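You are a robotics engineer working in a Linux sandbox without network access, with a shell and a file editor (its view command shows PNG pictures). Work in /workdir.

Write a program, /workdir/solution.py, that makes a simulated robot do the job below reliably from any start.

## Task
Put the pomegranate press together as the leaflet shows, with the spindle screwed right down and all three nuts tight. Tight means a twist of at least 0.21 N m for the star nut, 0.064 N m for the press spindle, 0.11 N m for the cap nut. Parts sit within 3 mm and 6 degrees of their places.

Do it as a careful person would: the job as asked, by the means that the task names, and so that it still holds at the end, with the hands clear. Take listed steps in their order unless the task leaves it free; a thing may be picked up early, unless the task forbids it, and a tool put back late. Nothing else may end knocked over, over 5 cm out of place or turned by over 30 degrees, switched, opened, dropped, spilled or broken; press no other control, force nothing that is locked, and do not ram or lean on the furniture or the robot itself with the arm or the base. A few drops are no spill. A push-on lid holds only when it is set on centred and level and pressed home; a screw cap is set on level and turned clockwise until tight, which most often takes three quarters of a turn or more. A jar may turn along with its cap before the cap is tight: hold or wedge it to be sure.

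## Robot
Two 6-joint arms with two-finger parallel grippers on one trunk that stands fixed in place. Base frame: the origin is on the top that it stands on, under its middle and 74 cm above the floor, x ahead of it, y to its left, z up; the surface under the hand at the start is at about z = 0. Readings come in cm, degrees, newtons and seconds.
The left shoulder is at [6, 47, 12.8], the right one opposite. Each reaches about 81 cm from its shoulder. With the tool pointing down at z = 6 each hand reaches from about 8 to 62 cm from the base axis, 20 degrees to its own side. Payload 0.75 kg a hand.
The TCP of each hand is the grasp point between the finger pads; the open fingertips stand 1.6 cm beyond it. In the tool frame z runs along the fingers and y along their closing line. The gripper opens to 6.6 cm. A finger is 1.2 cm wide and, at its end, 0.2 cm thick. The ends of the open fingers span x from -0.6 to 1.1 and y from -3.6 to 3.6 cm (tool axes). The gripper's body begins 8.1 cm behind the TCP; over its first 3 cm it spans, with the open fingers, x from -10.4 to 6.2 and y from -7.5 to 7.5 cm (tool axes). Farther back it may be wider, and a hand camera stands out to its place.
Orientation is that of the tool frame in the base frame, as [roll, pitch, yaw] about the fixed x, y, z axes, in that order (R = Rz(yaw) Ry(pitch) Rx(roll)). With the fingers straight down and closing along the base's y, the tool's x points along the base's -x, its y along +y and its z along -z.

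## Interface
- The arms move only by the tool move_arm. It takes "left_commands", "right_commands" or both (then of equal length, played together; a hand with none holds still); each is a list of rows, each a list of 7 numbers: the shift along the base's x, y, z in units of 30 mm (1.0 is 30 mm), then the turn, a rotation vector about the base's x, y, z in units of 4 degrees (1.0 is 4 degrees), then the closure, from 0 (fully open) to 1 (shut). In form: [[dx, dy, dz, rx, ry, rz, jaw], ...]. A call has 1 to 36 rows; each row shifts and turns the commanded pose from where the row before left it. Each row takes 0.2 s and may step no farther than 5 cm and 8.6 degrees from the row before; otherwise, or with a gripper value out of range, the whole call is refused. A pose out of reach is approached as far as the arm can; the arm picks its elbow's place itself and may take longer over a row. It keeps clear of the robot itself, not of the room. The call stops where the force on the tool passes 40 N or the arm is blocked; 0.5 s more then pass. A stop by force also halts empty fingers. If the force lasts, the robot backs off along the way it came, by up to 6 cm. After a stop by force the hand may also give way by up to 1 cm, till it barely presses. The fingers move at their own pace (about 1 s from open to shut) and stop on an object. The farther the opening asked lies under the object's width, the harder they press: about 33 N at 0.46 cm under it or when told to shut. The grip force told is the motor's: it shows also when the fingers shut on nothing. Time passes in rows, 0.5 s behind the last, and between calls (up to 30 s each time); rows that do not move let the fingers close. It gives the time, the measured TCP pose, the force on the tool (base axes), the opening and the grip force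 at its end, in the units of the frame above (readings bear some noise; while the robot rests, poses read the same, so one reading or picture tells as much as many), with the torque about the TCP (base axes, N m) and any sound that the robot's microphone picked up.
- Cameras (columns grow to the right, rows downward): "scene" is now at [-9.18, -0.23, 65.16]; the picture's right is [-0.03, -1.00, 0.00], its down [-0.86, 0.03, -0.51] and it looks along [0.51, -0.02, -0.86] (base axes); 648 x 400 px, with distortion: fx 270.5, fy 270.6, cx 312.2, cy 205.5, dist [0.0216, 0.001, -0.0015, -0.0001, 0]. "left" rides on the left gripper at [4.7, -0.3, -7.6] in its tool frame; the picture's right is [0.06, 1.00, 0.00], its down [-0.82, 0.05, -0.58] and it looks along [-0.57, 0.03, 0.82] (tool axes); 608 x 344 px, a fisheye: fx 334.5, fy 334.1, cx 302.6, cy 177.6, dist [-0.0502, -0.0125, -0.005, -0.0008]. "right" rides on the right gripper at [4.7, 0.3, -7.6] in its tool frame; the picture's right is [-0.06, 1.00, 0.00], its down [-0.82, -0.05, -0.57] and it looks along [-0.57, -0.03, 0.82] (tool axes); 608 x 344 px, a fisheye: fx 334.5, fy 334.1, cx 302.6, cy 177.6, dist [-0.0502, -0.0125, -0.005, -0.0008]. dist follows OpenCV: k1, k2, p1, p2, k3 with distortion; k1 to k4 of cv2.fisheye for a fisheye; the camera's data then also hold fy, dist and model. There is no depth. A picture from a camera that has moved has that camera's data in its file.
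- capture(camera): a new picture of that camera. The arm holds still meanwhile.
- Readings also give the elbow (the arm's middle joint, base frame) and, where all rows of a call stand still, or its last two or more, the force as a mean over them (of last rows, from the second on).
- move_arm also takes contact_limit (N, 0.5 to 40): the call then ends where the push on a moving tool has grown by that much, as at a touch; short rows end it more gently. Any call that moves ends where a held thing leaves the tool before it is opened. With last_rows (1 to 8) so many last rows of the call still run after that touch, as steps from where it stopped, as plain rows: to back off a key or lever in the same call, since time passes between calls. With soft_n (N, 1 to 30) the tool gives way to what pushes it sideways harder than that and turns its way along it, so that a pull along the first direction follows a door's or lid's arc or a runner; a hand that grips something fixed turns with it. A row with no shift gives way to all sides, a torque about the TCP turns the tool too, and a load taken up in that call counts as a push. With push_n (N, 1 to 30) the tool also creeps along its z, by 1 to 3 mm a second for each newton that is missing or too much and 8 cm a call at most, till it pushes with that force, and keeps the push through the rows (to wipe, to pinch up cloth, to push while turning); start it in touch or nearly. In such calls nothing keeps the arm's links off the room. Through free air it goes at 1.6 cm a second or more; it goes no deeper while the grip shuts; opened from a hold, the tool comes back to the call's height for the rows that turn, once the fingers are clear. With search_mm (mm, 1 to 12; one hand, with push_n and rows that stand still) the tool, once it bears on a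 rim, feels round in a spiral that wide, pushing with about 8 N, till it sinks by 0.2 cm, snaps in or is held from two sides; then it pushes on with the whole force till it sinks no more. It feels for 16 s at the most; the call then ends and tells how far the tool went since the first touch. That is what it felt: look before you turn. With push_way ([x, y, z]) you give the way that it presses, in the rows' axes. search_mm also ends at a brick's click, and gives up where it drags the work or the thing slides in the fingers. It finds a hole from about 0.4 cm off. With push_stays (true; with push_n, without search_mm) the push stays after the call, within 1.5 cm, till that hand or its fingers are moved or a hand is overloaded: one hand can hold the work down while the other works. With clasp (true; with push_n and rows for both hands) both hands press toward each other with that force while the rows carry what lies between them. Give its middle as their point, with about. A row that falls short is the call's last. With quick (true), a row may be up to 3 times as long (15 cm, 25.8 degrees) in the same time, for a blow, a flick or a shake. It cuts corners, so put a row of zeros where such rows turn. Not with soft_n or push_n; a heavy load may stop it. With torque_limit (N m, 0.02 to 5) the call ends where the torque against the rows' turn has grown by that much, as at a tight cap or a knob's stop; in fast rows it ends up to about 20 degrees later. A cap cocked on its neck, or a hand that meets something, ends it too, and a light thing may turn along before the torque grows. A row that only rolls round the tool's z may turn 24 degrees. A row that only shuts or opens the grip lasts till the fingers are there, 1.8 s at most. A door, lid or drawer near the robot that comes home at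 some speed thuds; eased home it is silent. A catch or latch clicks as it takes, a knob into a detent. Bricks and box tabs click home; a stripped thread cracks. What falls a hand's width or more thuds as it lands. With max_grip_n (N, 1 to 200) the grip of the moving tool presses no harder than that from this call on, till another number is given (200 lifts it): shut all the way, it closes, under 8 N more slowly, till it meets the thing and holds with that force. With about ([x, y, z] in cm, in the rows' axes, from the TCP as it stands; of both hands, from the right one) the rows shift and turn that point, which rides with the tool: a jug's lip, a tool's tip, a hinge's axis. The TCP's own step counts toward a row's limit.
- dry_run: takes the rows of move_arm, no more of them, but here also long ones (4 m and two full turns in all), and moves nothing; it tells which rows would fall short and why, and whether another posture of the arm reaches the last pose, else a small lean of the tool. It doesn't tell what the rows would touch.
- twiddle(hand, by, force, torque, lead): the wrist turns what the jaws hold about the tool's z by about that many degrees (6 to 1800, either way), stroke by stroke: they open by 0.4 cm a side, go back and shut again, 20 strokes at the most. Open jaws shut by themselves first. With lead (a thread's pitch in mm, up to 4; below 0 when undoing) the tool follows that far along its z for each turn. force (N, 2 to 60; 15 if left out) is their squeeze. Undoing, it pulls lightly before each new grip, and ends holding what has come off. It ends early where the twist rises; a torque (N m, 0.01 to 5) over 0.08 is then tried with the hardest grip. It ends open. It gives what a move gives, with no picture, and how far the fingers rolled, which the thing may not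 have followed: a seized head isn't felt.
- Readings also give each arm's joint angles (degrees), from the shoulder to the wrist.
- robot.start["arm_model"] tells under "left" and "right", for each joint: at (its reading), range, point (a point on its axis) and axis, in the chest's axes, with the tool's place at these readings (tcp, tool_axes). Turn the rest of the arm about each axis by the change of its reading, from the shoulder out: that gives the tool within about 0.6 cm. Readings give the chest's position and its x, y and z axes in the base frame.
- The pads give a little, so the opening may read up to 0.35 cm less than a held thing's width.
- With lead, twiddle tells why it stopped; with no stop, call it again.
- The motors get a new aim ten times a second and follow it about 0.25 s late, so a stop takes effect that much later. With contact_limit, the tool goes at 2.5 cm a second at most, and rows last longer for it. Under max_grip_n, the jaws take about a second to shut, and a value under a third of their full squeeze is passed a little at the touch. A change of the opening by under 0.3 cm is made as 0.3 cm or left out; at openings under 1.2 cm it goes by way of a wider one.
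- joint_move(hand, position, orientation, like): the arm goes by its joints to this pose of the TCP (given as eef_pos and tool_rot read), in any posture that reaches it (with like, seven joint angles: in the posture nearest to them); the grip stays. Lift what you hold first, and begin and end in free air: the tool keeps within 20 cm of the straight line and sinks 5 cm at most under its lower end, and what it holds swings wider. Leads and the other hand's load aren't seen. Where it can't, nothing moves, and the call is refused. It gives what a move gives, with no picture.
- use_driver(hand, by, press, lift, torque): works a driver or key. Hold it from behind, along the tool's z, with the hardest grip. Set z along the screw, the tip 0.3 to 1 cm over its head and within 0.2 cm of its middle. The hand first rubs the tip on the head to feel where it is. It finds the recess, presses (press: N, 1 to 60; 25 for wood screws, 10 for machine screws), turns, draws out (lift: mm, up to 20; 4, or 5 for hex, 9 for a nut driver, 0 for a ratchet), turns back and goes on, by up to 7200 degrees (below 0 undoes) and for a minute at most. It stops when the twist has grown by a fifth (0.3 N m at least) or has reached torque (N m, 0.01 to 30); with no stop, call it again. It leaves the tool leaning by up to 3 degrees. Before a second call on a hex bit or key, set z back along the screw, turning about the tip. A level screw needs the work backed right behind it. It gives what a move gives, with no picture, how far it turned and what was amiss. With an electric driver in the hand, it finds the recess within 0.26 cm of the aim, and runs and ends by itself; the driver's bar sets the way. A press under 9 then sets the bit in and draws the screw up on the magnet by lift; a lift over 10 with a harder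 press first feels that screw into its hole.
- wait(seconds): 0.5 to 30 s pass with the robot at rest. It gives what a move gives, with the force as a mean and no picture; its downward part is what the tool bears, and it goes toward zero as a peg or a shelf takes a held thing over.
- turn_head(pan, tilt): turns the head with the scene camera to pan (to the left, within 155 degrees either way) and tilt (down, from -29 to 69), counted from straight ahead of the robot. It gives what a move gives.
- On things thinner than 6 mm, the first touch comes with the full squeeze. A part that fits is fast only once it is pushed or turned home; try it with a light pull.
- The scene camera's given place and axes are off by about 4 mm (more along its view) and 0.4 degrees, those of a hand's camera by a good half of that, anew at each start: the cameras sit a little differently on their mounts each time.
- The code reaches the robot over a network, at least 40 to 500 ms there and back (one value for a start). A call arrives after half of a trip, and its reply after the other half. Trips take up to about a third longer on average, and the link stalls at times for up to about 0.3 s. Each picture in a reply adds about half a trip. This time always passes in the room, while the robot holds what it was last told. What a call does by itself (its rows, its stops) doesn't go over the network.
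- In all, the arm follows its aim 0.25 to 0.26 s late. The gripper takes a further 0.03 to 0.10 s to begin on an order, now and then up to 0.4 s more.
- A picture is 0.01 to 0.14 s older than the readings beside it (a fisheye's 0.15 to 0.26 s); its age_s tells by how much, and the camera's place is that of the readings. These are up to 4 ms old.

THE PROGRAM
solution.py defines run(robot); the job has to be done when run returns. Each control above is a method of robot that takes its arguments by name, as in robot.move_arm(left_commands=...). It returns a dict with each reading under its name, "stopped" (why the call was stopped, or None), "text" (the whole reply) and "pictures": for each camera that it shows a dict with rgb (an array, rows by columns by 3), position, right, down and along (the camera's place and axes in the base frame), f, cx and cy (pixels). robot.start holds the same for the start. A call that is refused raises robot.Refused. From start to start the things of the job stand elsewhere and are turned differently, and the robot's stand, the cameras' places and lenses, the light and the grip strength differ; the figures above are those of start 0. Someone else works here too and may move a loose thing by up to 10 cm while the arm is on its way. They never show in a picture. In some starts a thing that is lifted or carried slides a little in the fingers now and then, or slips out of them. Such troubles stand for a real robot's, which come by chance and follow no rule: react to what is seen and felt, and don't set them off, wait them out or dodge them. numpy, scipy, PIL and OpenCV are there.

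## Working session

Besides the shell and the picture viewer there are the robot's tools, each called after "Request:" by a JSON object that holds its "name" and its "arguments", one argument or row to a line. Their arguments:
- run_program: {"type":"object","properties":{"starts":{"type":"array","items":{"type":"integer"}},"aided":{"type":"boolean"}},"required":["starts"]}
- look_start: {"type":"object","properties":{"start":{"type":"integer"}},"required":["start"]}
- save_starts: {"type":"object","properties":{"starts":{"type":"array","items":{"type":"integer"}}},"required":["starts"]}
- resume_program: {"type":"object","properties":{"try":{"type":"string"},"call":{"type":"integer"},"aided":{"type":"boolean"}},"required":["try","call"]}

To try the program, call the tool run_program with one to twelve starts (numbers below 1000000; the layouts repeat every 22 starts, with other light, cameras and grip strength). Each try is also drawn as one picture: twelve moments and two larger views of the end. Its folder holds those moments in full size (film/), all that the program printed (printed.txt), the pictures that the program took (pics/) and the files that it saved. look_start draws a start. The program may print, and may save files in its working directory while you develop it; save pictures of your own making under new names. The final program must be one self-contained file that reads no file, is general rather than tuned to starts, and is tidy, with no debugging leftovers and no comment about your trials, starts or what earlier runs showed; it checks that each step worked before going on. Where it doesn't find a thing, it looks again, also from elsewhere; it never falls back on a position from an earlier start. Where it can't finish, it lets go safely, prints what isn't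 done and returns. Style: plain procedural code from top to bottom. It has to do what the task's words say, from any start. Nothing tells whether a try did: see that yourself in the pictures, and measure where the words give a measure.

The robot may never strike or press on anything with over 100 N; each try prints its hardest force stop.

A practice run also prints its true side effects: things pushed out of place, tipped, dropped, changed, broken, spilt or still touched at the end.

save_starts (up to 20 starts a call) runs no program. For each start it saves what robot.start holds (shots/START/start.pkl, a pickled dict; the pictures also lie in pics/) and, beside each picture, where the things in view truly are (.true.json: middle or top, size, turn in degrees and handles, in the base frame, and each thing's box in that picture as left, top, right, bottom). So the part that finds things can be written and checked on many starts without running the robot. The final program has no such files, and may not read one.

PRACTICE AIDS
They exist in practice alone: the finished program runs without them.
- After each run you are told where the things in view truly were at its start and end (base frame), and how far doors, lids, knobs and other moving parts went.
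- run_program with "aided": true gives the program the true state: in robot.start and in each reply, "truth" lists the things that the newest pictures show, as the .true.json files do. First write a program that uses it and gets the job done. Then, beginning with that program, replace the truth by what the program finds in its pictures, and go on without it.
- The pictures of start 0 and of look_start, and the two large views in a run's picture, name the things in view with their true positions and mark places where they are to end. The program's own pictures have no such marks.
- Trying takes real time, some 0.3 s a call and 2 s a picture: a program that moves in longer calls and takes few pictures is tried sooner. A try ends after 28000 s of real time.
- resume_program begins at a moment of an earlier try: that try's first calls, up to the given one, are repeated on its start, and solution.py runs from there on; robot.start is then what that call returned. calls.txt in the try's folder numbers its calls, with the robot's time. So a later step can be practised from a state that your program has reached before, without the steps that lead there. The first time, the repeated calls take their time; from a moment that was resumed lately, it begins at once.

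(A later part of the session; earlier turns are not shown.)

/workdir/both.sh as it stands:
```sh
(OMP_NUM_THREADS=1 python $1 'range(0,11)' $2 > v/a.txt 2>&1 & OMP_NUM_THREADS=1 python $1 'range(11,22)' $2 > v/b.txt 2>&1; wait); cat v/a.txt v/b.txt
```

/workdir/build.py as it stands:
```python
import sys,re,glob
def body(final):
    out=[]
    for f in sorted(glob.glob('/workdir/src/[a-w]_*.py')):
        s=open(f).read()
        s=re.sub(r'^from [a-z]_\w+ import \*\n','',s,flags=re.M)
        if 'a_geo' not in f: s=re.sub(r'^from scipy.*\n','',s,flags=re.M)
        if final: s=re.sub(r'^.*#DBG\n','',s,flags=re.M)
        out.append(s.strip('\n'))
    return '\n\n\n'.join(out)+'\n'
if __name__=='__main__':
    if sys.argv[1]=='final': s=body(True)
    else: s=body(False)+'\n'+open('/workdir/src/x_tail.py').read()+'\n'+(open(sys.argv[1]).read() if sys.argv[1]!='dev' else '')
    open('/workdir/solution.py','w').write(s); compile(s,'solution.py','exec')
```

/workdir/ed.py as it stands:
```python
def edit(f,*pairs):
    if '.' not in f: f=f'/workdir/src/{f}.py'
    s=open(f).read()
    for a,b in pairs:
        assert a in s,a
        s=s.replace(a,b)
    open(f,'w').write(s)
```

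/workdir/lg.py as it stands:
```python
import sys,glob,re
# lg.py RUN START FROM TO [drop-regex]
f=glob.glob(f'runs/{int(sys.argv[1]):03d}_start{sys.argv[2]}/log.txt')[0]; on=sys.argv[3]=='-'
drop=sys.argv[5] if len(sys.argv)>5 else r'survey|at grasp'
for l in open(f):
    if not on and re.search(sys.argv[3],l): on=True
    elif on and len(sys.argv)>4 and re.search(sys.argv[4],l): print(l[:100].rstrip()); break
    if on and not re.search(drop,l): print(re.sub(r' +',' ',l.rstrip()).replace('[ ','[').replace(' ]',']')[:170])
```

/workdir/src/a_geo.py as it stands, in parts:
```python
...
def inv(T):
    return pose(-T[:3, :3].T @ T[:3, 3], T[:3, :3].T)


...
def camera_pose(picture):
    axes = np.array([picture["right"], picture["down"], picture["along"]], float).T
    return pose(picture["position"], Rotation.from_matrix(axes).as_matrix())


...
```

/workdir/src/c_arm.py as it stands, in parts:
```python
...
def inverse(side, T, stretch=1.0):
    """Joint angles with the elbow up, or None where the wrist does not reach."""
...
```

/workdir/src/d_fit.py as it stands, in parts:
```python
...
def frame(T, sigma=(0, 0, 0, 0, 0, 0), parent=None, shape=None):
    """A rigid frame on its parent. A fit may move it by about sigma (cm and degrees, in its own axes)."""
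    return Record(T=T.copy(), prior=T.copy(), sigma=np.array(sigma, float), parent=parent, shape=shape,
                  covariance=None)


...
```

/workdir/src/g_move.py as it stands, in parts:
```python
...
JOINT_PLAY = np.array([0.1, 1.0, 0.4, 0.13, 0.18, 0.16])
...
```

```bash
cd /workdir && python - <<'E'
from ed import edit
edit('g_move',("""    told = inv(T) @ camera_pose(start["pictures"][side])
    return Record(side=side, q=inverse(side, T, np.inf), aim=T, aim_known=False, jaw=0.0, gap=start[side + "_finger_gap"],
                  errors=np.zeros(12), told_mount=told, mount=told, calibrated=False, sag=np.array([0, 0.8, 0.3, 0, 0, 0]),
                  play=JOINT_PLAY.copy(), load=None, load_gap=0.0, hand=frame(T))""",
"""    return Record(side=side, q=inverse(side, T, np.inf), aim=T, aim_known=False, jaw=0.0, gap=start[side + "_finger_gap"],
                  errors=np.zeros(12), mount=inv(T) @ camera_pose(start["pictures"][side]), calibrated=False,
                  sag=np.array([0, 0.8, 0.3, 0, 0, 0]), play=JOINT_PLAY.copy(), load=None, load_gap=0.0, hand=frame(T))"""))
edit('h_look',("frame(arm.told_mount,","frame(arm.mount,"))
E
grep -n told_mount *.py | cut -c1-120 | head; cat ghost.py | head -60; sh both.sh ghost.py 2>&1 | cut -c1-200 | tail -40
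```

```text
q25.py:9:        X[s['cam']].append(as_six(inv(read_pose(s['state'],s['cam']))@camera_pose(s['pic'])@inv(a.told_mount)))
q26.py:6:    j=pickle.loads(s['job']); a=j.arms[s['cam']]; T=read_pose(s['state'],s['cam']); C=camera_pose(s['pic'])@inv
q27.py:13:    print(run,'M',x[:3],'b',x[3:],'res',r.std(0),'told',a.told_mount[:3,3],'fitted',a.mount[:3,3],'rot sd',np.
solution.py:831:                  errors=np.zeros(12), told_mount=told, mount=told, calibrated=False, sag=np.array([0, 0
solution.py:1065:    arm.q = inverse(arm.side, camera_pose(picture) @ inv(arm.told_mount), np.inf)
solution.py:1092:    camera = frame(arm.told_mount, (0.17, 0.17, 0.3, 0.17, 0.17, 0.17))
t2.py:22:    cam=frame(R.told_mount,(.17,.17,.3,.17,.17,.17)); ss=[]
import sys,time,io,contextlib,traceback
exec(open('rp.py').read())
import t4
def upd(arm): arm.hand.T=hand_pose(arm)
ROWS=[0]
def follow(job,arm,path,free=True,**o): arm.q=np.array(path[-1]); upd(arm); ROWS[0]+=len(path)+8; return True
def set_gap(job,arm,gap,force=200): arm.jaw=1-gap/6.6; arm.gap=gap if gap else 3.0; ROWS[0]+=10
def relax(job,arm): ROWS[0]+=5
def regain_aim(job,arm): pass
def roll(job,arm,d,rate=23,**o): arm.q[5]+=d; upd(arm); return 'torque_limit' not in o
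def hand_view(job,arm): ROWS[0]+=10
def look_past_load(*a): pass
def measure_held(*a,**k): return .5
def measure_base(*a): return .5
def close_on(job,arm,thing,spec,force): arm.jaw=1; arm.gap=spec.width; ROWS[0]+=10
def follow_base(*a): return .5
def measure_spindle(job,arm,thing): thing.measured=True
def is_threaded(*a): return True
def measure_loose(*a): ROWS[0]+=10
def measure_seated(job,arm,thing,*a): return .5,flat(*thing.seat,yaw_of(thing.T))
def calibrate_mount(*a): pass
def calibrate_arm(job,arm,*a): arm.calibrated=True
def tighten(*a): return 1
SP=pickle.load(open('v/spindles.pkl','rb'))
for k in (12,16): SP[k]=SP[k]@pose((0,0,4.1))@pose(R=rot((180,0,0)))@pose((0,0,-4.1))
def look_round(job): [park(job,a) for a in job.arms.values()]
def truly(*a): return ''
def debug_truth(*a): pass
def mark(*a): pass
for k in eval(sys.argv[1]) if __name__=='__main__' else []:
    job=thaw(open(f'v/job{k}.pkl','rb').read()); T=t4.truth_all(k); sh=(T['base']-job.things['base'].T)[:3,3]*(1,1,0); job.reply={h+n:[0,0,0] for h in ('left','right') for n in('_force','_ft_torque','_finger_force')}; job.reply['stopped']=None
    for n,th in job.things.items():
        if n=='spindle':
            th.T=shifted(SP[k],-sh); th.seen=True
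        if not th.seen:
            c=[X for m,X in T.items() if m.split()[0]==th.kind]; o=job.things['star 1'].T
            th.T=shifted(flat(*max(c,key=lambda X:norm((X-o)[:3,3]))[:2,3]),-sh); th.seen=True
    map_clutter(job,t4.views(k)[0]); job.wall=wall_foot(t4.views(k)[0],job.edge)-1
    job.arms['right'].calibrated=True; out=[]; ROWS[0]=0; t0=time.time()
    for a in job.arms.values(): a.aim_known=True
    for n in STEPS:
        th=job.cur=job.things[n]; f=io.StringIO(); err=''
        with contextlib.redirect_stdout(f):
            st=frozen(job)
            try: fit_part(job,th)
            except Trouble as e:
                open(f'v/g{k}_{n}.pkl','wb').write(st); open(f'v/g{k}_{n}_end.pkl','wb').write(frozen(job))
                err=f'!!{e} [{traceback.extract_tb(e.__traceback__)[-2].name}]'; th.T=flat(*th.spec.seats[th.number]); th.parent=job.things['base']; th.done=True
                for a in job.arms.values(): a.load=None; a.q=motor_angles(a,tool_pose((27,54*np.sign(SHOULDER[a.side][1]),27),0)); upd(a)
        L=f.getvalue().split('\n'); g=[l.split()[1] for l in L if l.startswith('  grasp')]; h=[l.split()[1][0]+l.split()[2]+l.split()[3][:4] for l in L if l.startswith('  handover')]
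        if h or err or min(map(float,g+['9']))<1: out.append(f"{n} {' '.join(g+h)} {err}")
        if 'dragged' in f.getvalue(): out.append('DRAG')
    print(k,round(time.time()-t0),ROWS[0]//5,out,flush=True)
0 20 1399 ['pan -9 l1.58(0.2 ', 'plunger -9 l2.0(1.6 ', 'spindle -9 r2.09(1.1 ', 'grip -9 r1.52(5.6 ']
1 22 1343 ['pan -0.58 l1.74(0.2 ', 'disc -9 l2.41(5.4 ', 'washer 1 0.27 r-9(1.6 ']
2 12 1258 ['grip -9 r1.43(5.6 ']
3 11 1236 ['plunger -9 l2.0(1.6 ']
4 12 1232 ['pan -9 l1.64(0.2 ']
5 23 1320 ['pan -0.6 l1.65(0.2 ', 'spindle 0.09 r2.04(1.1 ', 'grip -9 r1.74(5.6 ']
6 12 1274 ['pan -9 l1.68(0.2 ']
7 12 1309 ['disc -9 l2.41(5.4 ', 'DRAG', 'grip -9 r1.4(5.6 ']
8 14 1360 ['disc -9 l2.41(5.4 ', 'basket -9 l3.0(0.2 ', 'plunger -9 l2.0(1.6 ']
9 12 1222 ['spindle -9 r2.23(1.1 ']
10 13 1318 ['pan -9 l1.69(0.2 ', 'disc -9 l2.41(5.4 ']
11 15 1285 ['pan -9 l1.69(0.2 ', 'grip -9 r1.43(5.6 ']
12 17 1367 ['pan -9 l1.7(0.2 ', 'DRAG', 'spindle -9 r2.1(1.1 ', 'grip -9 r1.43(5.6 ']
13 20 1474 ['pan -9 l1.72(0.2 ', 'disc -9 l2.41(5.4 ', 'plunger -9 l2.0(1.6 ', 'DRAG', 'spindle -9 r2.15(2.6 ']
14 23 1341 ['pan -0.79 l1.69(0.2 ', 'spindle 0.14 r2.29(1.1 ', 'grip -9 r1.63(5.6 ']
15 17 1445 ['pan -9 l1.66(0.2 ', 'disc -9 l2.41(5.4 ', 'plunger -9 l2.0(1.6 ', 'DRAG', 'cap -9 r1.43(2.2 ']
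16 26 1442 ['pan -9 l1.7(0.2 ', 'disc -9 l2.41(5.4 ', 'plunger -9 l2.0(1.6 ', 'DRAG', 'spindle -9 r0.36(1.1 ']
17 13 1320 ['pan -0.58 l1.69(0.2 ', 'disc -9 l2.41(5.4 ']
18 15 1377 ['pan -9 l1.69(0.2 ', 'disc -9 l2.41(5.4 ', 'DRAG', 'grip -9 r1.42(5.6 ']
19 12 1324 ['pan -9 l1.68(0.2 ', 'disc -9 l2.41(5.4 ']
20 18 1419 ['pan -9 l1.67(0.2 ', 'disc -9 l2.41(5.4 ', 'DRAG', 'spindle -9 r2.17(2.6 ']
21 13 1289 ['disc -9 l2.41(5.4 ', 'cap -9 r1.12(2.2 ']
```

```bash
cd /workdir && python build.py dev && wc solution.py
```

```text
  2633  16100 125199 solution.py
```

Request:
{"name": "run_program", "arguments": {
  "starts": [198,199,201,203,205,207,210,211,213,214,216,218],
  "aided": true
}}

```text
start 198: the program ran to its end; ended at 2158 s after 936 calls; force stops 0; side effects: none; picture: runs/034_start198/film.png
truly, at the start (base frame, cm): press base middle [27.1, -10.0, 9.5], turned -90.0 degrees; juice cup middle [42.8, -11.2, 2.0], turned 121.0 degrees; seed catcher middle [11.7, -17.1, 1.0], turned 45.0 degrees; juice pan middle [37.5, 13.5, 0.8], turned 110.0 degrees; drain disc middle [12.8, -6.9, 0.6], turned -10.0 degrees; press basket middle [17.8, 7.4, 2.8], turned 115.0 degrees; press plunger middle [20.3, 29.2, 2.9], turned 85.0 degrees; spacer tube middle [41.4, -24.5, 5.3], turned -90.0 degrees; spacer tube middle [41.4, -29.5, 5.3], turned -90.0 degrees; crossbar middle [44.0, -52.0, 0.9], turned -2.0 degrees; washer middle [41.4, -40.3, 1.7], turned -90.0 degrees; washer middle [41.4, -44.9, 1.7], turned -90.0 degrees; hand grip middle [21.9, -46.6, 0.6], turned -102.0 degrees; star nut middle [40.6, -18.2, 0.9], turned 133.0 degrees; star nut middle [35.2, -32.5, 0.9], turned 90.0 degrees; press spindle middle [45.8,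 -38.2, 1.3], turned 1.0 degrees
truly, at the end (base frame, cm): press base middle [27.1, -10.0, 9.5], turned -90.0 degrees; juice cup middle [22.1, -10.0, 3.4], turned -165.0 degrees; seed catcher middle [22.1, -10.0, 4.7], turned -120.0 degrees; juice pan middle [28.9, -10.0, 7.0], turned -90.0 degrees; press basket middle [30.5, -10.0, 9.4], turned 106.0 degrees; press plunger middle [30.5, -9.9, 10.7], turned 176.0 degrees; spacer tube middle [30.5, -3.2, 11.2], turned 68.0 degrees; spacer tube middle [30.4, -16.9, 11.2], turned -14.0 degrees; crossbar middle [30.4, -10.1, 16.7], turned 90.0 degrees; washer middle [30.5, -3.2, 17.6], turned 51.0 degrees; washer middle [30.5, -16.8, 17.6], turned -39.0 degrees; hand grip middle [30.4, -10.1, 20.4], turned -16.0 degrees; star nut middle [30.5, -3.2, 18.6], turned 17.0 degrees; star nut middle [30.4, -16.8, 18.6], turned 63.0 degrees; cap nut middle [30.4, -10.1, 21.9], turned 16.0 degrees; tasting pick middle [40.3, 53.4, 4.3], turned -90.0 degrees
['== cap call 935 shot 173 t=2150.2'] ['The press is put together.']

start 199: the program ran to its end; ended at 2231 s after 989 calls; force stops 0; side effects: none; picture: runs/034_start199/film.png
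truly, at the start (base frame, cm): press base middle [33.1, -11.0, 9.5], turned 97.0 degrees; juice cup middle [8.8, -8.4, 2.0], turned 61.0 degrees; seed catcher middle [20.0, -30.6, 1.0], turned 98.0 degrees; juice pan middle [36.4, 10.0, 0.8], turned 77.0 degrees; drain disc middle [15.7, 22.7, 0.6], turned -62.0 degrees; press basket middle [23.3, 6.8, 2.8], turned -89.0 degrees; press plunger middle [12.9, 3.0, 2.9], turned -100.0 degrees; spacer tube middle [44.8, -27.4, 5.3], turned -85.0 degrees; spacer tube middle [45.2, -32.4, 5.3], turned -85.0 degrees; crossbar middle [29.5, -34.8, 0.9], turned -84.0 degrees; washer middle [46.1, -43.2, 1.7], turned -85.0 degrees; washer middle [46.5, -47.8, 1.7], turned -85.0 degrees; hand grip middle [11.0, -20.4, 0.6], turned 119.0 degrees; star nut middle [37.5, -27.2, 0.9], turned 98.0 degrees; star nut middle [35.3, -33.5, 0.9], turned 95.0 degrees; press spindle middle [50.5, -45.6, 1.4], turned 2.0 degrees
truly, at the end (base frame, cm): press base middle [33.1, -11.0, 9.5], turned 97.0 degrees; juice cup middle [38.1, -10.5, 3.4], turned 79.0 degrees; seed catcher middle [38.1, -10.4, 4.7], turned 105.0 degrees; juice pan middle [31.1, -11.2, 7.0], turned 97.0 degrees; drain disc middle [29.7, -11.4, 7.2], turned -60.0 degrees; press basket middle [29.7, -11.5, 9.4], turned 83.0 degrees; press plunger middle [29.7, -11.6, 10.7], turned 160.0 degrees; spacer tube middle [30.4, -18.2, 11.2], turned 141.0 degrees; spacer tube middle [28.9, -4.7, 11.2], turned 120.0 degrees; crossbar middle [29.8, -11.3, 16.7], turned -83.0 degrees; washer middle [30.5, -18.2, 17.6], turned -134.0 degrees; hand grip middle [29.7, -11.3, 20.4], turned -113.0 degrees; star nut middle [30.5, -18.2, 18.6], turned 158.0 degrees; star nut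 middle [28.9, -4.6, 18.6], turned 30.0 degrees; press spindle middle [29.8, -11.3, 17.9], turned 155.0 degrees; cap nut middle [29.8, -11.3, 21.9], turned 55.0 degrees
['== cap call 988 shot 176 t=2222.8'] ['Trouble: the star 1 is not where it was seen.', 'Trouble: the grip is not where it was seen.', 'The press is put together.']

start 201: the program ran to its end; ended at 1380 s after 613 calls; force stops 0; side effects: none; picture: runs/034_start201/film.png
truly, at the start (base frame, cm): press base middle [32.1, -15.0, 9.5], turned -90.0 degrees; juice cup middle [47.1, -20.8, 2.0], turned -147.0 degrees; seed catcher middle [24.6, -37.8, 1.0], turned -90.0 degrees; juice pan middle [33.6, 6.2, 0.8], turned 86.0 degrees; drain disc middle [17.7, 4.6, 0.6], turned -17.0 degrees; press basket middle [16.6, -13.3, 2.8], turned -27.0 degrees; press plunger middle [40.4, 25.7, 2.9], turned 99.0 degrees; spacer tube middle [46.5, -29.5, 5.3], turned -90.0 degrees; spacer tube middle [46.5, -34.5, 5.3], turned -90.0 degrees; crossbar middle [18.2, -29.8, 0.9], turned -91.0 degrees; washer middle [46.4, -45.3, 1.7], turned -90.0 degrees; hand grip middle [23.2, -48.6, 0.6], turned -63.0 degrees; star nut middle [33.3, -31.9, 0.9], turned 43.0 degrees; star nut middle [32.7, -39.3, 0.9], turned 1.0 degrees; press spindle middle [63.5, -28.9, 1.3], turned 54.0 degrees; cap nut middle [40.2, -45.7, 0.9], turned -130.0 degrees
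truly, at the end (base frame, cm): press base middle [35.2, -12.1, 9.5], turned -88.0 degrees; juice cup middle [30.2, -12.2, 3.4], turned -86.0 degrees; seed catcher middle [30.1, -12.2, 4.7], turned 94.0 degrees; juice pan middle [37.1, -12.0, 7.0], turned -88.0 degrees; press basket middle [38.6, -11.9, 9.4], turned 66.0 degrees; press plunger middle [38.5, -12.0, 10.7], turned 134.0 degrees; spacer tube middle [38.3, -5.2, 11.2], turned 70.0 degrees; spacer tube middle [38.8, -18.7, 11.2], turned -88.0 degrees; crossbar middle [38.6, -12.0, 16.7], turned -88.0 degrees; washer middle [38.4, -5.2, 17.7], turned -10.0 degrees; washer middle [38.8, -18.8, 17.7], turned -111.0 degrees; hand grip middle [23.2, -48.6, 0.6], turned -63.0 degrees; star nut middle [33.3, -31.9, 0.9], turned 43.0 degrees; star nut middle [38.4, -5.2, 19.0], turned 60.0 degrees; press spindle middle [63.5, -28.9, 1.3], turned 54.0 degrees; cap nut middle [40.2, -45.7, 0.9], turned -130.0 degrees
['== washer 2 call 500 shot 131 t=1088.0'] ['Trouble: the cup is not where it was seen.', 'Trouble: the fingers did not close on the star 1.', 'Trouble: no free way to a pose.', 'Trouble: no free way to a pose.', 'Trouble: no free way to a pose.', 'Trouble: no free way to a pose.', 'Trouble: no free way to a pose.', 'Trouble: no free way to a pose.']

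start 203: the program ran to its end; ended at 2074 s after 931 calls; force stops 0; side effects: none; picture: runs/034_start203/film.png
truly, at the start (base frame, cm): press base middle [32.3, -15.6, 9.5], turned 8.0 degrees; juice cup middle [12.0, -28.1, 2.0], turned -65.0 degrees; seed catcher middle [33.6, -52.2, 1.0], turned 165.0 degrees; juice pan middle [42.4, 5.0, 0.8], turned -100.0 degrees; drain disc middle [23.9, 9.7, 0.6], turned 6.0 degrees; press basket middle [28.2, -0.4, 2.8], turned 2.0 degrees; press plunger middle [10.0, -0.2, 2.9], turned -65.0 degrees; spacer tube middle [61.6, -23.1, 5.3], turned -110.0 degrees; spacer tube middle [59.8, -27.8, 5.3], turned -110.0 degrees; crossbar middle [30.6, -36.8, 0.9], turned -87.0 degrees; washer middle [56.1, -37.9, 1.7], turned -110.0 degrees; washer middle [54.5, -42.2, 1.7], turned -110.0 degrees; hand grip middle [21.4, -43.4, 0.6], turned -119.0 degrees; star nut middle [46.6, -29.8, 0.9], turned 105.0 degrees; star nut middle [37.5, -30.4, 0.9], turned 103.0 degrees; press spindle middle [53.0, -31.6, 1.3], turned 144.0 degrees
truly, at the end (base frame, cm): press base middle [32.3, -15.6, 9.5], turned 8.0 degrees; juice cup middle [33.0, -20.6, 3.4], turned 6.0 degrees; seed catcher middle [32.9, -20.7, 4.7], turned 96.0 degrees; juice pan middle [32.1, -13.7, 7.0], turned 8.0 degrees; drain disc middle [31.8, -12.2, 7.2], turned -31.0 degrees; press basket middle [31.8, -12.2, 9.4], turned -94.0 degrees; press plunger middle [31.9, -12.1, 10.7], turned -134.0 degrees; spacer tube middle [25.0, -13.3, 11.2], turned -105.0 degrees; spacer tube middle [38.5, -11.4, 11.2], turned -67.0 degrees; crossbar middle [31.7, -12.2, 16.7], turned -172.0 degrees; hand grip middle [31.7, -12.2,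 20.4], turned -25.0 degrees; star nut middle [38.5, -11.3, 18.6], turned 86.0 degrees; star nut middle [25.1, -13.2, 18.6], turned -2.0 degrees; cap nut middle [31.7, -12.2, 21.9], turned 70.0 degrees; glazed scallop middle [27.4, 47.2, 1.4], turned 90.0 degrees; tasting pick middle [45.3, 48.4, 4.3], turned -90.0 degrees
['== cap call 930 shot 179 t=2066.6'] ['The press is put together.']

start 205: the program ran to its end; ended at 2193 s after 949 calls; force stops 0; side effects: none; picture: runs/034_start205/film.png
truly, at the start (base frame, cm): press base middle [37.0, -16.1, 9.5], turned -96.0 degrees; juice cup middle [17.8, -18.9, 2.0], turned 110.0 degrees; seed catcher middle [55.4, -50.4, 1.0], turned 155.0 degrees; juice pan middle [36.5, 6.8, 0.8], turned -83.0 degrees; drain disc middle [32.3, 25.3, 0.6], turned -69.0 degrees; press basket middle [14.0, -2.9, 2.8], turned -93.0 degrees; press plunger middle [23.1, 14.9, 2.9], turned 174.0 degrees; spacer tube middle [46.5, -29.5, 5.3], turned -90.0 degrees; spacer tube middle [46.5, -34.5, 5.3], turned -90.0 degrees; crossbar middle [27.7, -40.8, 0.9], turned -104.0 degrees; washer middle [46.4, -45.3, 1.7], turned -90.0 degrees; washer middle [46.4, -49.9, 1.7], turned -90.0 degrees; hand grip middle [7.4, -33.2, 0.6], turned 90.0 degrees; star nut middle [51.3, -21.3, 0.9], turned 78.0 degrees; star nut middle [37.5, -41.0, 0.9], turned 110.0 degrees; press spindle middle [55.7, -35.4, 1.3], turned -59.0 degrees
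truly, at the end (base frame, cm): press base middle [35.8, -16.5, 9.5], turned -88.0 degrees; juice cup middle [30.8, -16.7, 3.4], turned 22.0 degrees; seed catcher middle [30.8, -16.7, 4.7], turned 72.0 degrees; juice pan middle [37.6, -16.4, 7.0], turned -88.0 degrees; drain disc middle [39.2, -16.4, 7.2], turned 74.0 degrees; press basket middle [39.2, -16.4, 9.4], turned -8.0 degrees; press plunger middle [39.1, -16.4, 10.7], turned 133.0 degrees; spacer tube middle [38.9, -9.6, 11.2], turned -111.0 degrees; spacer tube middle [39.5, -23.2, 11.2], turned -61.0 degrees; crossbar middle [39.2, -16.4, 16.7], turned -88.0 degrees; washer middle [39.4, -23.2, 17.6], turned 40.0 degrees; hand grip middle [39.1, -16.4, 20.4], turned 168.0 degrees; star nut middle [39.4, -23.2, 18.6], turned 31.0 degrees; star nut middle [38.9, -9.6, 18.6], turned 102.0 degrees; press spindle middle [39.2, -16.4, 17.9], turned 165.0 degrees; cap nut middle [39.2, -16.4, 21.9], turned 5.0 degrees
['== cap call 948 shot 173 t=2185.7'] ['The press is put together.']

start 207: the program ran to its end; ended at 573 s after 196 calls; force stops 0; side effects: none; picture: runs/034_start207/film.png
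truly, at the start (base frame, cm): press base middle [32.8, -13.4, 9.5], turned -98.0 degrees; juice cup middle [51.1, -22.0, 2.0], turned -1.0 degrees; seed catcher middle [16.5, -26.9, 1.0], turned -78.0 degrees; juice pan middle [36.3, 9.2, 0.8], turned 5.0 degrees; drain disc middle [22.6, 2.0, 0.6], turned -3.0 degrees; press basket middle [17.3, 17.6, 2.8], turned -143.0 degrees; press plunger middle [14.5, -9.8, 2.9], turned -85.0 degrees; spacer tube middle [48.0, -31.0, 5.3], turned -90.0 degrees; spacer tube middle [48.0, -36.0, 5.3], turned -90.0 degrees; crossbar middle [29.0, -44.2, 0.9], turned 53.0 degrees; washer middle [48.1, -46.8, 1.7], turned -90.0 degrees; washer middle [48.1, -51.4, 1.7], turned -90.0 degrees; hand grip middle [6.3, -25.0, 0.6], turned 102.0 degrees; star nut middle [38.0, -28.5, 0.9], turned 69.0 degrees; star nut middle [39.6, -38.2, 0.9], turned 32.0 degrees; press spindle middle [50.7, -41.0, 2.1], turned -94.0 degrees
truly, at the end (base frame, cm): press base middle [32.8, -13.4, 9.5], turned -98.0 degrees; juice cup middle [39.5, -48.7, 2.0], turned -22.0 degrees; seed catcher middle [16.5, -26.9, 1.0], turned -78.0 degrees; juice pan middle [36.3, 9.2, 0.8], turned 5.0 degrees; drain disc middle [22.6, 2.0, 0.6], turned -3.0 degrees; press basket middle [17.3, 17.6, 2.8], turned -143.0 degrees; press plunger middle [14.5, -9.8, 2.9], turned -85.0 degrees; spacer tube middle [48.0, -31.0, 5.3], turned -90.0 degrees; spacer tube middle [48.0, -36.0, 5.3], turned -90.0 degrees; crossbar middle [29.0, -44.2, 0.9], turned 53.0 degrees; washer middle [48.1, -51.4, 1.7], turned -90.0 degrees; hand grip middle [6.3, -25.0, 0.6], turned 102.0 degrees; star nut middle [38.0, -28.5, 0.9], turned 69.0 degrees; star nut middle [39.6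, -38.2, 0.9], turned 32.0 degrees; press spindle middle [50.7, -41.0, 2.1], turned -94.0 degrees; cap nut middle [29.5, -55.3, 0.9], turned 35.0 degrees
['== ready call 37 shot 12 t=100.1'] ['Trouble: the cup is not where it was seen.', 'Trouble: the place of the cup is not seen as it should be.', 'Trouble: the cup is not where it was seen.', 'Trouble: the place of the cup is not seen as it should be.', 'Trouble: the cup is not where it was seen.', 'Trouble: the place of the cup is not seen as it should be.', 'Trouble: the cup is not where it was seen.', 'Trouble: the place of the cup is not seen as it should be.']

start 210: the program ran to its end; ended at 2611 s after 1058 calls; force stops 0; side effects: none; picture: runs/034_start210/film.png
truly, at the start (base frame, cm): press base middle [35.9, -8.5, 9.5], turned -85.0 degrees; juice cup middle [58.2, -19.0, 2.0], turned -173.0 degrees; seed catcher middle [13.0, -18.2, 1.0], turned 0.0 degrees; juice pan middle [37.0, 11.5, 0.8], turned -88.0 degrees; drain disc middle [16.5, -8.1, 0.6], turned 33.0 degrees; press basket middle [23.4, 11.3, 2.8], turned 51.0 degrees; press plunger middle [6.5, 13.4, 2.9], turned -10.0 degrees; spacer tube middle [41.9, -25.1, 5.3], turned -89.0 degrees; spacer tube middle [42.0, -30.1, 5.3], turned -89.0 degrees; crossbar middle [28.8, -34.1, 0.9], turned -101.0 degrees; washer middle [42.1, -40.9, 1.7], turned -89.0 degrees; washer middle [42.2, -45.5, 1.7], turned -89.0 degrees; hand grip middle [18.9, -39.5, 0.6], turned 97.0 degrees; star nut middle [35.6, -23.3, 0.9], turned 94.0 degrees; star nut middle [35.6, -36.0, 0.9], turned 97.0 degrees; press spindle middle [44.6, -34.9, 2.1], turned 152.0 degrees
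truly, at the end (base frame, cm): press base middle [32.9, -10.7, 9.5], turned -62.0 degrees; juice cup middle [28.5, -13.1, 3.4], turned -149.0 degrees; seed catcher middle [28.4, -13.0, 4.7], turned 48.0 degrees; juice pan middle [34.6, -9.8, 7.0], turned -62.0 degrees; drain disc middle [36.0, -9.0, 7.2], turned -1.0 degrees; press basket middle [36.0, -8.9, 9.4], turned 169.0 degrees; press plunger middle [36.1, -8.9, 10.7], turned -30.0 degrees; spacer tube middle [32.7, -3.2, 11.2], turned 65.0 degrees; spacer tube middle [39.1, -15.1, 11.2], turned -92.0 degrees; crossbar middle [35.9, -9.2, 16.7], turned -62.0 degrees; washer middle [32.7, -3.1, 17.6], turned -86.0 degrees; washer middle [39.1, -15.2, 17.6], turned -43.0 degrees; hand grip middle [35.9, -9.2, 20.4], turned -58.0 degrees; star nut middle [39.1, -15.2, 18.6], turned -137.0 degrees; star nut middle [32.7, -3.1, 18.6], turned -70.0 degrees; press spindle middle [35.9, -9.2, 17.9], turned -61.0 degrees
['== cap call 1057 shot 185 t=2602.6'] ['The press is put together.']

start 211: the program ran to its end; ended at 2138 s after 995 calls; force stops 0; side effects: none; picture: runs/034_start211/film.png
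truly, at the start (base frame, cm): press base middle [33.2, -10.1, 9.5], turned -78.0 degrees; juice cup middle [19.3, -26.6, 2.0], turned -102.0 degrees; seed catcher middle [18.0, -18.4, 1.0], turned -105.0 degrees; juice pan middle [42.3, 12.9, 0.8], turned -88.0 degrees; drain disc middle [23.8, 17.0, 0.6], turned 157.0 degrees; press basket middle [12.3, 12.9, 2.8], turned -156.0 degrees; press plunger middle [34.2, 26.7, 2.9], turned -176.0 degrees; spacer tube middle [47.3, -25.2, 5.3], turned -91.0 degrees; spacer tube middle [47.2, -30.2, 5.3], turned -91.0 degrees; crossbar middle [34.5, -31.5, 0.9], turned -90.0 degrees; hand grip middle [24.1, -47.9, 0.6], turned 167.0 degrees; star nut middle [39.2, -25.4, 0.9], turned 94.0 degrees; star nut middle [40.4, -31.1, 0.9], turned -15.0 degrees; press spindle middle [60.7, -38.1, 1.3], turned 119.0 degrees; cap nut middle [37.7, -47.7, 0.9], turned 36.0 degrees; peg holder middle [47.1, -35.2, 1.5], turned -91.0 degrees
truly, at the end (base frame, cm): press base middle [32.1, -11.1, 9.5], turned -69.0 degrees; juice cup middle [27.5, -12.9, 3.4], turned -39.0 degrees; seed catcher middle [27.5, -12.9, 4.7], turned -53.0 degrees; juice pan middle [33.9, -10.5, 7.0], turned -69.0 degrees; press basket middle [35.4, -9.8, 9.4], turned 18.0 degrees; press plunger middle [35.5, -9.9, 10.7], turned -78.0 degrees; spacer tube middle [32.8, -3.5, 11.2], turned 77.0 degrees; spacer tube middle [37.7, -16.3, 11.2], turned 111.0 degrees; crossbar middle [35.3, -9.8, 16.7], turned 111.0 degrees; hand grip middle [35.3, -9.8, 20.4], turned -153.0 degrees; star nut middle [32.8, -3.6, 18.6], turned -145.0 degrees; star nut middle [37.8, -16.2, 18.6], turned 8.0 degrees; press spindle middle [35.3, -9.8, 17.9], turned 117.0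 degrees; cap nut middle [35.3, -9.8, 21.9], turned -81.0 degrees; oil cruet middle [21.0, -61.0, 3.8], turned -90.0 degrees; glazed scallop middle [27.4, 52.2, 1.4], turned 90.0 degrees
['== cap call 994 shot 174 t=2130.9'] ['The press is put together.']

start 213: the program ran to its end; ended at 2197 s after 965 calls; force stops 0; side effects: none; picture: runs/034_start213/film.png
truly, at the start (base frame, cm): press base middle [27.9, -6.2, 9.5], turned -103.0 degrees; juice cup middle [42.6, -3.3, 2.0], turned -5.0 degrees; seed catcher middle [19.3, -25.4, 1.0], turned -88.0 degrees; juice pan middle [36.7, 18.0, 0.8], turned 66.0 degrees; drain disc middle [18.8, 18.1, 0.6], turned -51.0 degrees; press basket middle [12.0, 7.5, 2.8], turned -173.0 degrees; press plunger middle [19.3, 30.7, 2.9], turned 76.0 degrees; spacer tube middle [41.5, -24.5, 5.3], turned -90.0 degrees; spacer tube middle [41.5, -29.5, 5.3], turned -90.0 degrees; crossbar middle [52.4, -28.7, 0.9], turned -81.0 degrees; washer middle [41.4, -40.3, 1.7], turned -90.0 degrees; washer middle [41.4, -44.9, 1.7], turned -90.0 degrees; hand grip middle [23.6, -49.9, 0.6], turned -51.0 degrees; star nut middle [30.5, -28.9, 0.9], turned 112.0 degrees; star nut middle [33.0, -35.0, 0.9], turned -15.0 degrees; press spindle middle [41.4, -35.0, 4.9], turned -90.0 degrees
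truly, at the end (base frame, cm): press base middle [26.2, -9.3, 9.5], turned -100.0 degrees; juice cup middle [21.3, -8.5, 3.4], turned 132.0 degrees; seed catcher middle [21.4, -8.6, 4.7], turned -18.0 degrees; juice pan middle [28.1, -9.6, 7.0], turned -100.0 degrees; press basket middle [29.7, -9.7, 9.4], turned -61.0 degrees; press plunger middle [29.7, -9.6, 10.7], turned -145.0 degrees; spacer tube middle [30.7, -3.2, 11.2], turned 70.0 degrees; spacer tube middle [28.4, -16.7, 11.2], turned 57.0 degrees; crossbar middle [29.5, -10.0, 16.7], turned -100.0 degrees; washer middle [30.7, -3.2, 17.6], turned 164.0 degrees; washer middle [28.4, -16.6, 17.6], turned -2.0 degrees; hand grip middle [29.5, -10.0, 20.4], turned 48.0 degrees; star nut middle [28.5, -16.6, 18.6], turned -169.0 degrees; star nut middle [30.7, -3.2, 18.6], turned 138.0 degrees; press spindle middle [29.5, -10.0, 17.9], turned 48.0 degrees; cap nut middle [29.5, -10.0, 21.9], turned -125.0 degrees
['== cap call 964 shot 177 t=2188.6'] ['The press is put together.']

start 214: the program ran to its end; ended at 2187 s after 985 calls; force stops 0; side effects: none; picture: runs/034_start214/film.png
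truly, at the start (base frame, cm): press base middle [32.0, -6.1, 9.5], turned -93.0 degrees; juice cup middle [17.9, -15.3, 2.0], turned 14.0 degrees; seed catcher middle [51.1, -45.8, 1.0], turned -8.0 degrees; juice pan middle [34.2, 13.1, 0.8], turned -179.0 degrees; drain disc middle [10.2, 25.2, 0.6], turned -34.0 degrees; press basket middle [17.4, 14.0, 2.8], turned 107.0 degrees; press plunger middle [34.5, 26.9, 2.9], turned 16.0 degrees; spacer tube middle [48.7, -17.6, 5.3], turned -89.0 degrees; spacer tube middle [48.8, -22.6, 5.3], turned -89.0 degrees; crossbar middle [22.7, -31.4, 0.9], turned 58.0 degrees; washer middle [49.0, -33.4, 1.7], turned -89.0 degrees; washer middle [49.0, -38.0, 1.7], turned -89.0 degrees; hand grip middle [23.4, -44.5, 0.6], turned 177.0 degrees; star nut middle [37.2, -33.6, 0.9], turned -5.0 degrees; star nut middle [36.6, -39.2, 0.9], turned -27.0 degrees; press spindle middle [52.9, -29.9, 1.3], turned -44.0 degrees
truly, at the end (base frame, cm): press base middle [30.2, -10.6, 9.5], turned -87.0 degrees; juice cup middle [25.2, -10.8, 3.4], turned -10.0 degrees; seed catcher middle [25.3, -10.7, 4.7], turned 63.0 degrees; juice pan middle [32.0, -10.4, 7.0], turned -88.0 degrees; press basket middle [33.6, -10.3, 9.4], turned -116.0 degrees; press plunger middle [33.5, -10.1, 10.7], turned 92.0 degrees; spacer tube middle [33.3, -3.6, 11.2], turned 86.0 degrees; spacer tube middle [33.9, -17.2, 11.2], turned -169.0 degrees; crossbar middle [33.5, -10.5, 16.7], turned 93.0 degrees; washer middle [33.3, -3.6, 17.6], turned 56.0 degrees; hand grip middle [33.5, -10.5, 20.4], turned -58.0 degrees; star nut middle [33.3, -3.6, 18.6], turned 64.0 degrees; star nut middle [33.9, -17.2, 18.6], turned -145.0 degrees; press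 spindle middle [33.5, -10.5, 17.9], turned -146.0 degrees; cap nut middle [33.5, -10.5, 21.9], turned 36.0 degrees; tasting pick middle [40.3, 53.4, 4.3], turned -90.0 degrees
['== cap call 984 shot 176 t=2178.8'] ['The press is put together.']

start 216: the program ran to its end; ended at 873 s after 305 calls; force stops 2, the hardest at 41 N; side effects: none; picture: runs/034_start216/film.png
truly, at the start (base frame, cm): press base middle [30.3, -7.0, 9.5], turned -83.0 degrees; juice cup middle [26.2, -24.3, 2.0], turned 99.0 degrees; seed catcher middle [8.5, -16.0, 1.0], turned -143.0 degrees; juice pan middle [45.0, 13.3, 0.8], turned 95.0 degrees; drain disc middle [30.4, 27.5, 0.6], turned 94.0 degrees; press basket middle [24.4, 8.1, 2.8], turned -83.0 degrees; press plunger middle [14.4, 16.0, 2.9], turned 140.0 degrees; spacer tube middle [46.5, -24.5, 5.3], turned -90.0 degrees; spacer tube middle [46.5, -29.5, 5.3], turned -90.0 degrees; crossbar middle [46.7, -6.1, 0.9], turned 114.0 degrees; washer middle [46.4, -40.3, 1.7], turned -90.0 degrees; washer middle [46.4, -44.9, 1.7], turned -90.0 degrees; hand grip middle [20.9, -45.6, 0.6], turned -127.0 degrees; star nut middle [49.5, -18.7, 0.9], turned -129.0 degrees; star nut middle [39.1, -37.9, 0.9], turned 111.0 degrees; press spindle middle [61.0, -32.8, 1.3], turned -10.0 degrees
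truly, at the end (base frame, cm): press base middle [30.3, -7.0, 9.5], turned -83.0 degrees; juice cup middle [25.4, -7.6, 3.4], turned 118.0 degrees; seed catcher middle [25.3, -7.6, 4.7], turned -78.0 degrees; juice pan middle [16.7, -6.1, 1.7], turned 84.0 degrees; drain disc middle [30.4, 27.5, 0.6], turned 94.0 degrees; press basket middle [24.4, 8.1, 2.8], turned -83.0 degrees; press plunger middle [14.4, 16.0, 2.9], turned 140.0 degrees; spacer tube middle [46.5, -24.5, 5.3], turned -90.0 degrees; spacer tube middle [46.5, -29.5, 5.3], turned -90.0 degrees; crossbar middle [46.7, -6.1, 0.9], turned 114.0 degrees; hand grip middle [20.9, -45.6, 0.6], turned -127.0 degrees; star nut middle [49.5, -18.7, 0.9], turned -129.0 degrees; star nut middle [39.1, -37.9, 0.9], turned 111.0 degrees; press spindle middle [61.0, -32.8, 1.3], turned -10.0 degrees; cap nut middle [31.9, -40.5, 0.9], turned -66.0 degrees; oil cruet middle [21.0, -61.0, 3.8], turned -90.0 degrees
['== catcher call 95 shot 26 t=221.2'] ['Trouble: the pan slipped out of the fingers.', 'Trouble: the pan is not where it was seen.', 'Trouble: the pan is not where it was seen.', 'Trouble: the pan is not where it was seen.', 'Trouble: the hand does not get to the pan.', 'Trouble: the pan is not where it was seen.', 'Trouble: the pan is not where it was seen.', 'Trouble: the pan is not where it was seen.']

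start 218: the program ran to its end; ended at 2190 s after 999 calls; force stops 0; side effects: none; picture: runs/034_start218/film.png
truly, at the start (base frame, cm): press base middle [39.1, -8.9, 9.5], turned -1.0 degrees; juice cup middle [17.7, -17.0, 2.0], turned -96.0 degrees; seed catcher middle [21.6, -42.2, 1.0], turned -157.0 degrees; juice pan middle [41.3, 19.8, 0.8], turned 63.0 degrees; drain disc middle [7.3, 16.6, 0.6], turned -9.0 degrees; press basket middle [23.4, -5.6, 2.8], turned -63.0 degrees; press plunger middle [18.5, 5.3, 2.9], turned 140.0 degrees; spacer tube middle [46.5, -24.5, 5.3], turned -90.0 degrees; spacer tube middle [46.5, -29.5, 5.3], turned -90.0 degrees; crossbar middle [14.9, -31.6, 0.9], turned -18.0 degrees; washer middle [46.5, -40.3, 1.7], turned -90.0 degrees; washer middle [46.5, -44.9, 1.7], turned -90.0 degrees; hand grip middle [32.3, -35.9, 0.6], turned 154.0 degrees; star nut middle [29.7, -23.4, 0.9], turned 85.0 degrees; star nut middle [36.2, -26.9, 0.9], turned 79.0 degrees; press spindle middle [60.0, -32.7, 1.3], turned -177.0 degrees
truly, at the end (base frame, cm): press base middle [33.0, -10.6, 9.5], turned -12.0 degrees; juice cup middle [32.0, -15.5, 3.4], turned 24.0 degrees; seed catcher middle [32.1, -15.5, 4.7], turned -21.0 degrees; juice pan middle [33.5, -8.9, 7.0], turned -12.0 degrees; drain disc middle [33.9, -7.4, 7.2], turned -115.0 degrees; press basket middle [33.9, -7.4, 9.4], turned -104.0 degrees; press plunger middle [34.0, -7.4, 10.7], turned 142.0 degrees; spacer tube middle [27.1, -5.8, 11.2], turned -50.0 degrees; spacer tube middle [40.4, -8.8, 11.2], turned 41.0 degrees; crossbar middle [33.8, -7.3, 16.7], turned -12.0 degrees; washer middle [27.1, -5.8, 17.6], turned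 -170.0 degrees; hand grip middle [33.8, -7.4, 20.4], turned -54.0 degrees; star nut middle [27.1, -5.9, 18.6], turned 85.0 degrees; star nut middle [40.4, -8.7, 18.6], turned 9.0 degrees; press spindle middle [33.8, -7.3, 17.9], turned -145.0 degrees; cap nut middle [33.8, -7.3, 21.9], turned 36.0 degrees
['== cap call 998 shot 178 t=2181.8'] ['Trouble: the bar is not where it was seen.', 'The press is put together.']
```

```bash
cd /workdir; python lg.py 34 201 '== bar' 'zzz' | cut -c1-220 | head -90
```

```text
== bar call 446 shot 115 t=987.4
 grasp 2.0
 look 0.42 0.8 [-0.13 0.23 -0.03] 0
 look 0.39 0.8 [-0.01 0. -0.] 0
 look 0.4 0.79 [0.04 -0.03 0.02] 0
 gap 1.5 21.2
 held 0.4 14 [-0.03 -0.01 -0.01 0.02 -0.02 -1.26]
 line up 0.5 [0.48 -0.01 1.31 -1.97 179.67 -0.04]
 held 0.42 14 [-0. 0. 0. 0.01 -0.02 0.34]
 est-true (mid) [-0.09 0.09 -0.07] tilt 0.6 1.0 yaw
 down 0.8 0.13 0.86 [0.06 0.01] [-2.9, -4.8, -2.1]
 held 0.31 40 [0.03 0. -0. 0.04 0.34 -0.04]
 threaded 0.31 [-0.64 -0.64] 1.6 | true [-6.8 -0.1 18.5] tilt 1 yaw 76 base [35.5 -15. -90.]
 down 0.3 0 0.55 [0.01 0.02] [9.9, 12.7, 4.4]
 held 0.34 40 [-0. -0. -0.01 -0. 0.04 -0.02]
 threaded 0.34 [-0.96 -0.96] 0.2 | true [-6.7 -0.1 18.2] tilt 2 yaw 76 base [35.5 -15. -90.]
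 seated 0.48@-0.07 0.46@-0.02 0.35@0.14 [-0. 0.01] | true [-6.7 -0.1 17.6] tilt 0 yaw 76 base [35.5 -15. -90.]
== washer 1 call 474 shot 123 t=1039.6
 grasp 2.01
 look 0.46 0.79 [-0.12 0.23 -0.05] 0
 look 0.39 0.8 [0.05 -0.02 0.01] 0
 look 0.44 0.79 [0.01 0.02 0.02] 0
 gap 1.5 21.1
 held 0.37 14 [0.03 -0.01 0.02 -0.01 0.01 1.01]
 line up 0.5 [0.42 -0.01 1.28 -1.58 -179.52 -0.01]
 held 0.34 14 [0.01 -0.01 -0.01 -0.01 -0. 0.62]
 est-true (mid) [-0.08 0.09 -0.03] tilt 0.0 0.0 yaw
 down 0.8 0.13 0.75 [-0.09 -0.04] [-6.4, -4.5, 0.6]
 held 0.28 40 [-0. 0. 0. -0. -0.05 -0.21]
 threaded 0.28 [-0.75 -0.75] 2.9 | true [6.8 0. 18.3] tilt 3 yaw -28 base [35.5 -15. -90.]
 down 0.3 0 0.54 [-0.07 -0.04] [4.0, 1.9, 3.7]
 held 0.17 45 [0. 0. 0. 0. -0. -0.08]
 threaded 0.17 [-0.96 -0.96] 0.4 | true [6.8 0. 18.1] tilt 0 yaw -28 base [35.5 -15. -90.]
 seated 0.40@-0.06 0.39@0.02 0.26@0.40 [-0. -0.01] | true [6.8 -0.1 17.6] tilt 0 yaw -22 base [35.5 -15. -90.]
== washer 2 call 500 shot 131 t=1088.0
 grasp 2.97
 look 0.48 0.74 [-0.01 0.23 0.08] 0
 look 0.47 0.87 [0.01 -0. 0.01] 0
 look 0.42 0.83 [0.04 0. -0.03] 0
 gap 3.01 21.0
 held 0.56 14 [0.01 -0. -0.01 0.02 0.05 0.03]
 line up 0.45 [0.19 -0. 0.91 -0.05 -179.95 0.04]
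 held 0.52 14 [0. -0. -0. 0. 0.01 0.13]
 est-true (mid) [-0. 0.05 -0.01] tilt 0.7 1.0 yaw
 down 0.6 0.13 0.77 [0.01 0.02] [-0.4, -1.1, 7.2]
 held 0.49 2 [0.01 0. -0.03 -0.1 0.11 0.38]
 threaded 0.49 [-0.56 -0.56] 2.0 | true [-6.8 0. 18.5] tilt 0 yaw 15 base [35.5 -15. -90.]
 seated 0.53@0.76 0.54@0.77 0.43@0.78 [0.05 -0.05] | true [-6.8 -0.1 18.5] tilt 0 yaw 15 base [35.5 -15. -90.]
 seated 0.43@0.80 0.43@0.81 0.34@0.82 [0.03 -0.08] | true [-6.8 -0.1 18.5] tilt 0 yaw 15 base [35.5 -15. -90.]
 seated 0.48@0.80 0.48@0.80 0.38@0.81 [0.02 -0.05] | true [-6.8 -0.1 18.5] tilt 0 yaw 15 base [35.5 -15. -90.]
 stroke 149 2.72 0.06 [1.5, 3.9, 0.1] 5.9
 stroke 149 2.72 0.07 [2.2, 5.4, 2.9] 3.9
 stroke 149 2.75 0.04 [6.3, 7.5, 3.4] 5.3
Trouble: the fingers did not close on the star 1.
 ? call 560 shot 140 t 1216.1 est [36.06 -8.35 18.45] [([33.3, -31.9, 0.0], 0), ([35.4, -8.2, 18.5], 0)]
 seated 0.00@0.00 0.00@0.60 0.00@1.20 [0. 0.] | true [-6.78 0.04 18.1] tilt 0 yaw 148 base [38.6 -12. -88.]
 seated 0.45@0.50 0.45@0.52 0.36@0.56 [0.02 -0.] | true [-6.78 0.04 18.1] tilt 0 yaw 148 base [38.6 -12. -88.]
Trouble: no free way to a pose.
 ? call 570 shot 143 t 1246.6 est [39. -5.37 18.17] [([33.3, -31.9, 0.0], 0), ([38.4, -5.2, 18.1], 0)]
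 seated 0.00@0.00 0.00@0.60 0.00@1.20 [0. 0.] | true [-6.78 0.04 18.1] tilt 0 yaw 148 base [38.6 -12. -88.]
 seated 0.45@0.49 0.46@0.52 0.37@0.55 [0.03 -0.01] | true [-6.78 0.04 18.1] tilt 0 yaw 148 base [38.6 -12. -88.]
Trouble: no free way to a pose.
 ? call 577 shot 146 t 1267.9 est [39.05 -5.33 18.18] [([33.3, -31.9, 0.0], 0), ([38.4, -5.2, 18.1], 0)]
 seated 0.00@0.00 0.00@0.60 0.00@1.20 [0. 0.] | true [-6.78 0.04 18.1] tilt 0 yaw 148 base [38.6 -12. -88.]
 seated 0.46@0.49 0.46@0.51 0.37@0.54 [0.02 -0.] | true [-6.78 0.04 18.1] tilt 0 yaw 148 base [38.6 -12. -88.]
Trouble: no free way to a pose.
 ? call 584 shot 149 t 1288.9 est [38.99 -5.34 18.17] [([33.3, -31.9, 0.0], 0), ([38.4, -5.2, 18.1], 0)]
 seated 0.00@0.00 0.00@0.60 0.00@1.20 [0. 0.] | true [-6.78 0.04 18.1] tilt 0 yaw 148 base [38.6 -12. -88.]
 seated 0.47@0.47 0.47@0.49 0.38@0.52 [0.01 0.] | true [-6.78 0.04 18.1] tilt 0 yaw 148 base [38.6 -12. -88.]
Trouble: no free way to a pose.
 ? call 591 shot 152 t 1309.8 est [38.99 -5.38 18.06] [([33.3, -31.9, 0.0], 0), ([38.4, -5.2, 18.1], 0)]
 seated 0.00@0.00 0.00@0.60 0.00@1.20 [0. 0.] | true [-6.78 0.04 18.1] tilt 0 yaw 148 base [38.6 -12. -88.]
 seated 0.46@0.51 0.46@0.53 0.37@0.56 [0.03 -0.02] | true [-6.78 0.04 18.1] tilt 0 yaw 148 base [38.6 -12. -88.]
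Trouble: no free way to a pose.
 ? call 598 shot 155 t 1331.1 est [39.02 -5.36 18.16] [([33.3, -31.9, 0.0], 0), ([38.4, -5.2, 18.1], 0)]
 seated 0.00@0.00 0.00@0.60 0.00@1.20 [0. 0.] | true [-6.78 0.04 18.1] tilt 0 yaw 148 base [38.6 -12. -88.]
 seated 0.45@0.50 0.45@0.53 0.36@0.55 [0.03 -0.01] | true [-6.78 0.04 18.1] tilt 0 yaw 148 base [38.6 -12. -88.]
Trouble: no free way to a pose.
 ? call 605 shot 158 t 1352.6 est [38.98 -5.35 18.18] [([33.3, -31.9, 0.0], 0), ([38.4, -5.2, 18.1], 0)]
 seated 0.00@0.00 0.00@0.60 0.00@1.20 [0. 0.] | true [-6.78 0.04 18.1] tilt 0 yaw 148 base [38.6 -12. -88.]
 seated 0.47@0.49 0.47@0.52 0.38@0.54 [0. 0.01] | true [-6.78 0.04 18.1] tilt 0 yaw 148 base [38.6 -12. -88.]
Trouble: no free way to a pose.
 ? call 612 shot 161 t 1373.8 est [39. -5.33 18.15] [([33.3, -31.9, 0.0], 0), ([38.4, -5.2, 18.1], 0)]
Not fitted: star 1, star 2, spindle, grip, cap.
```

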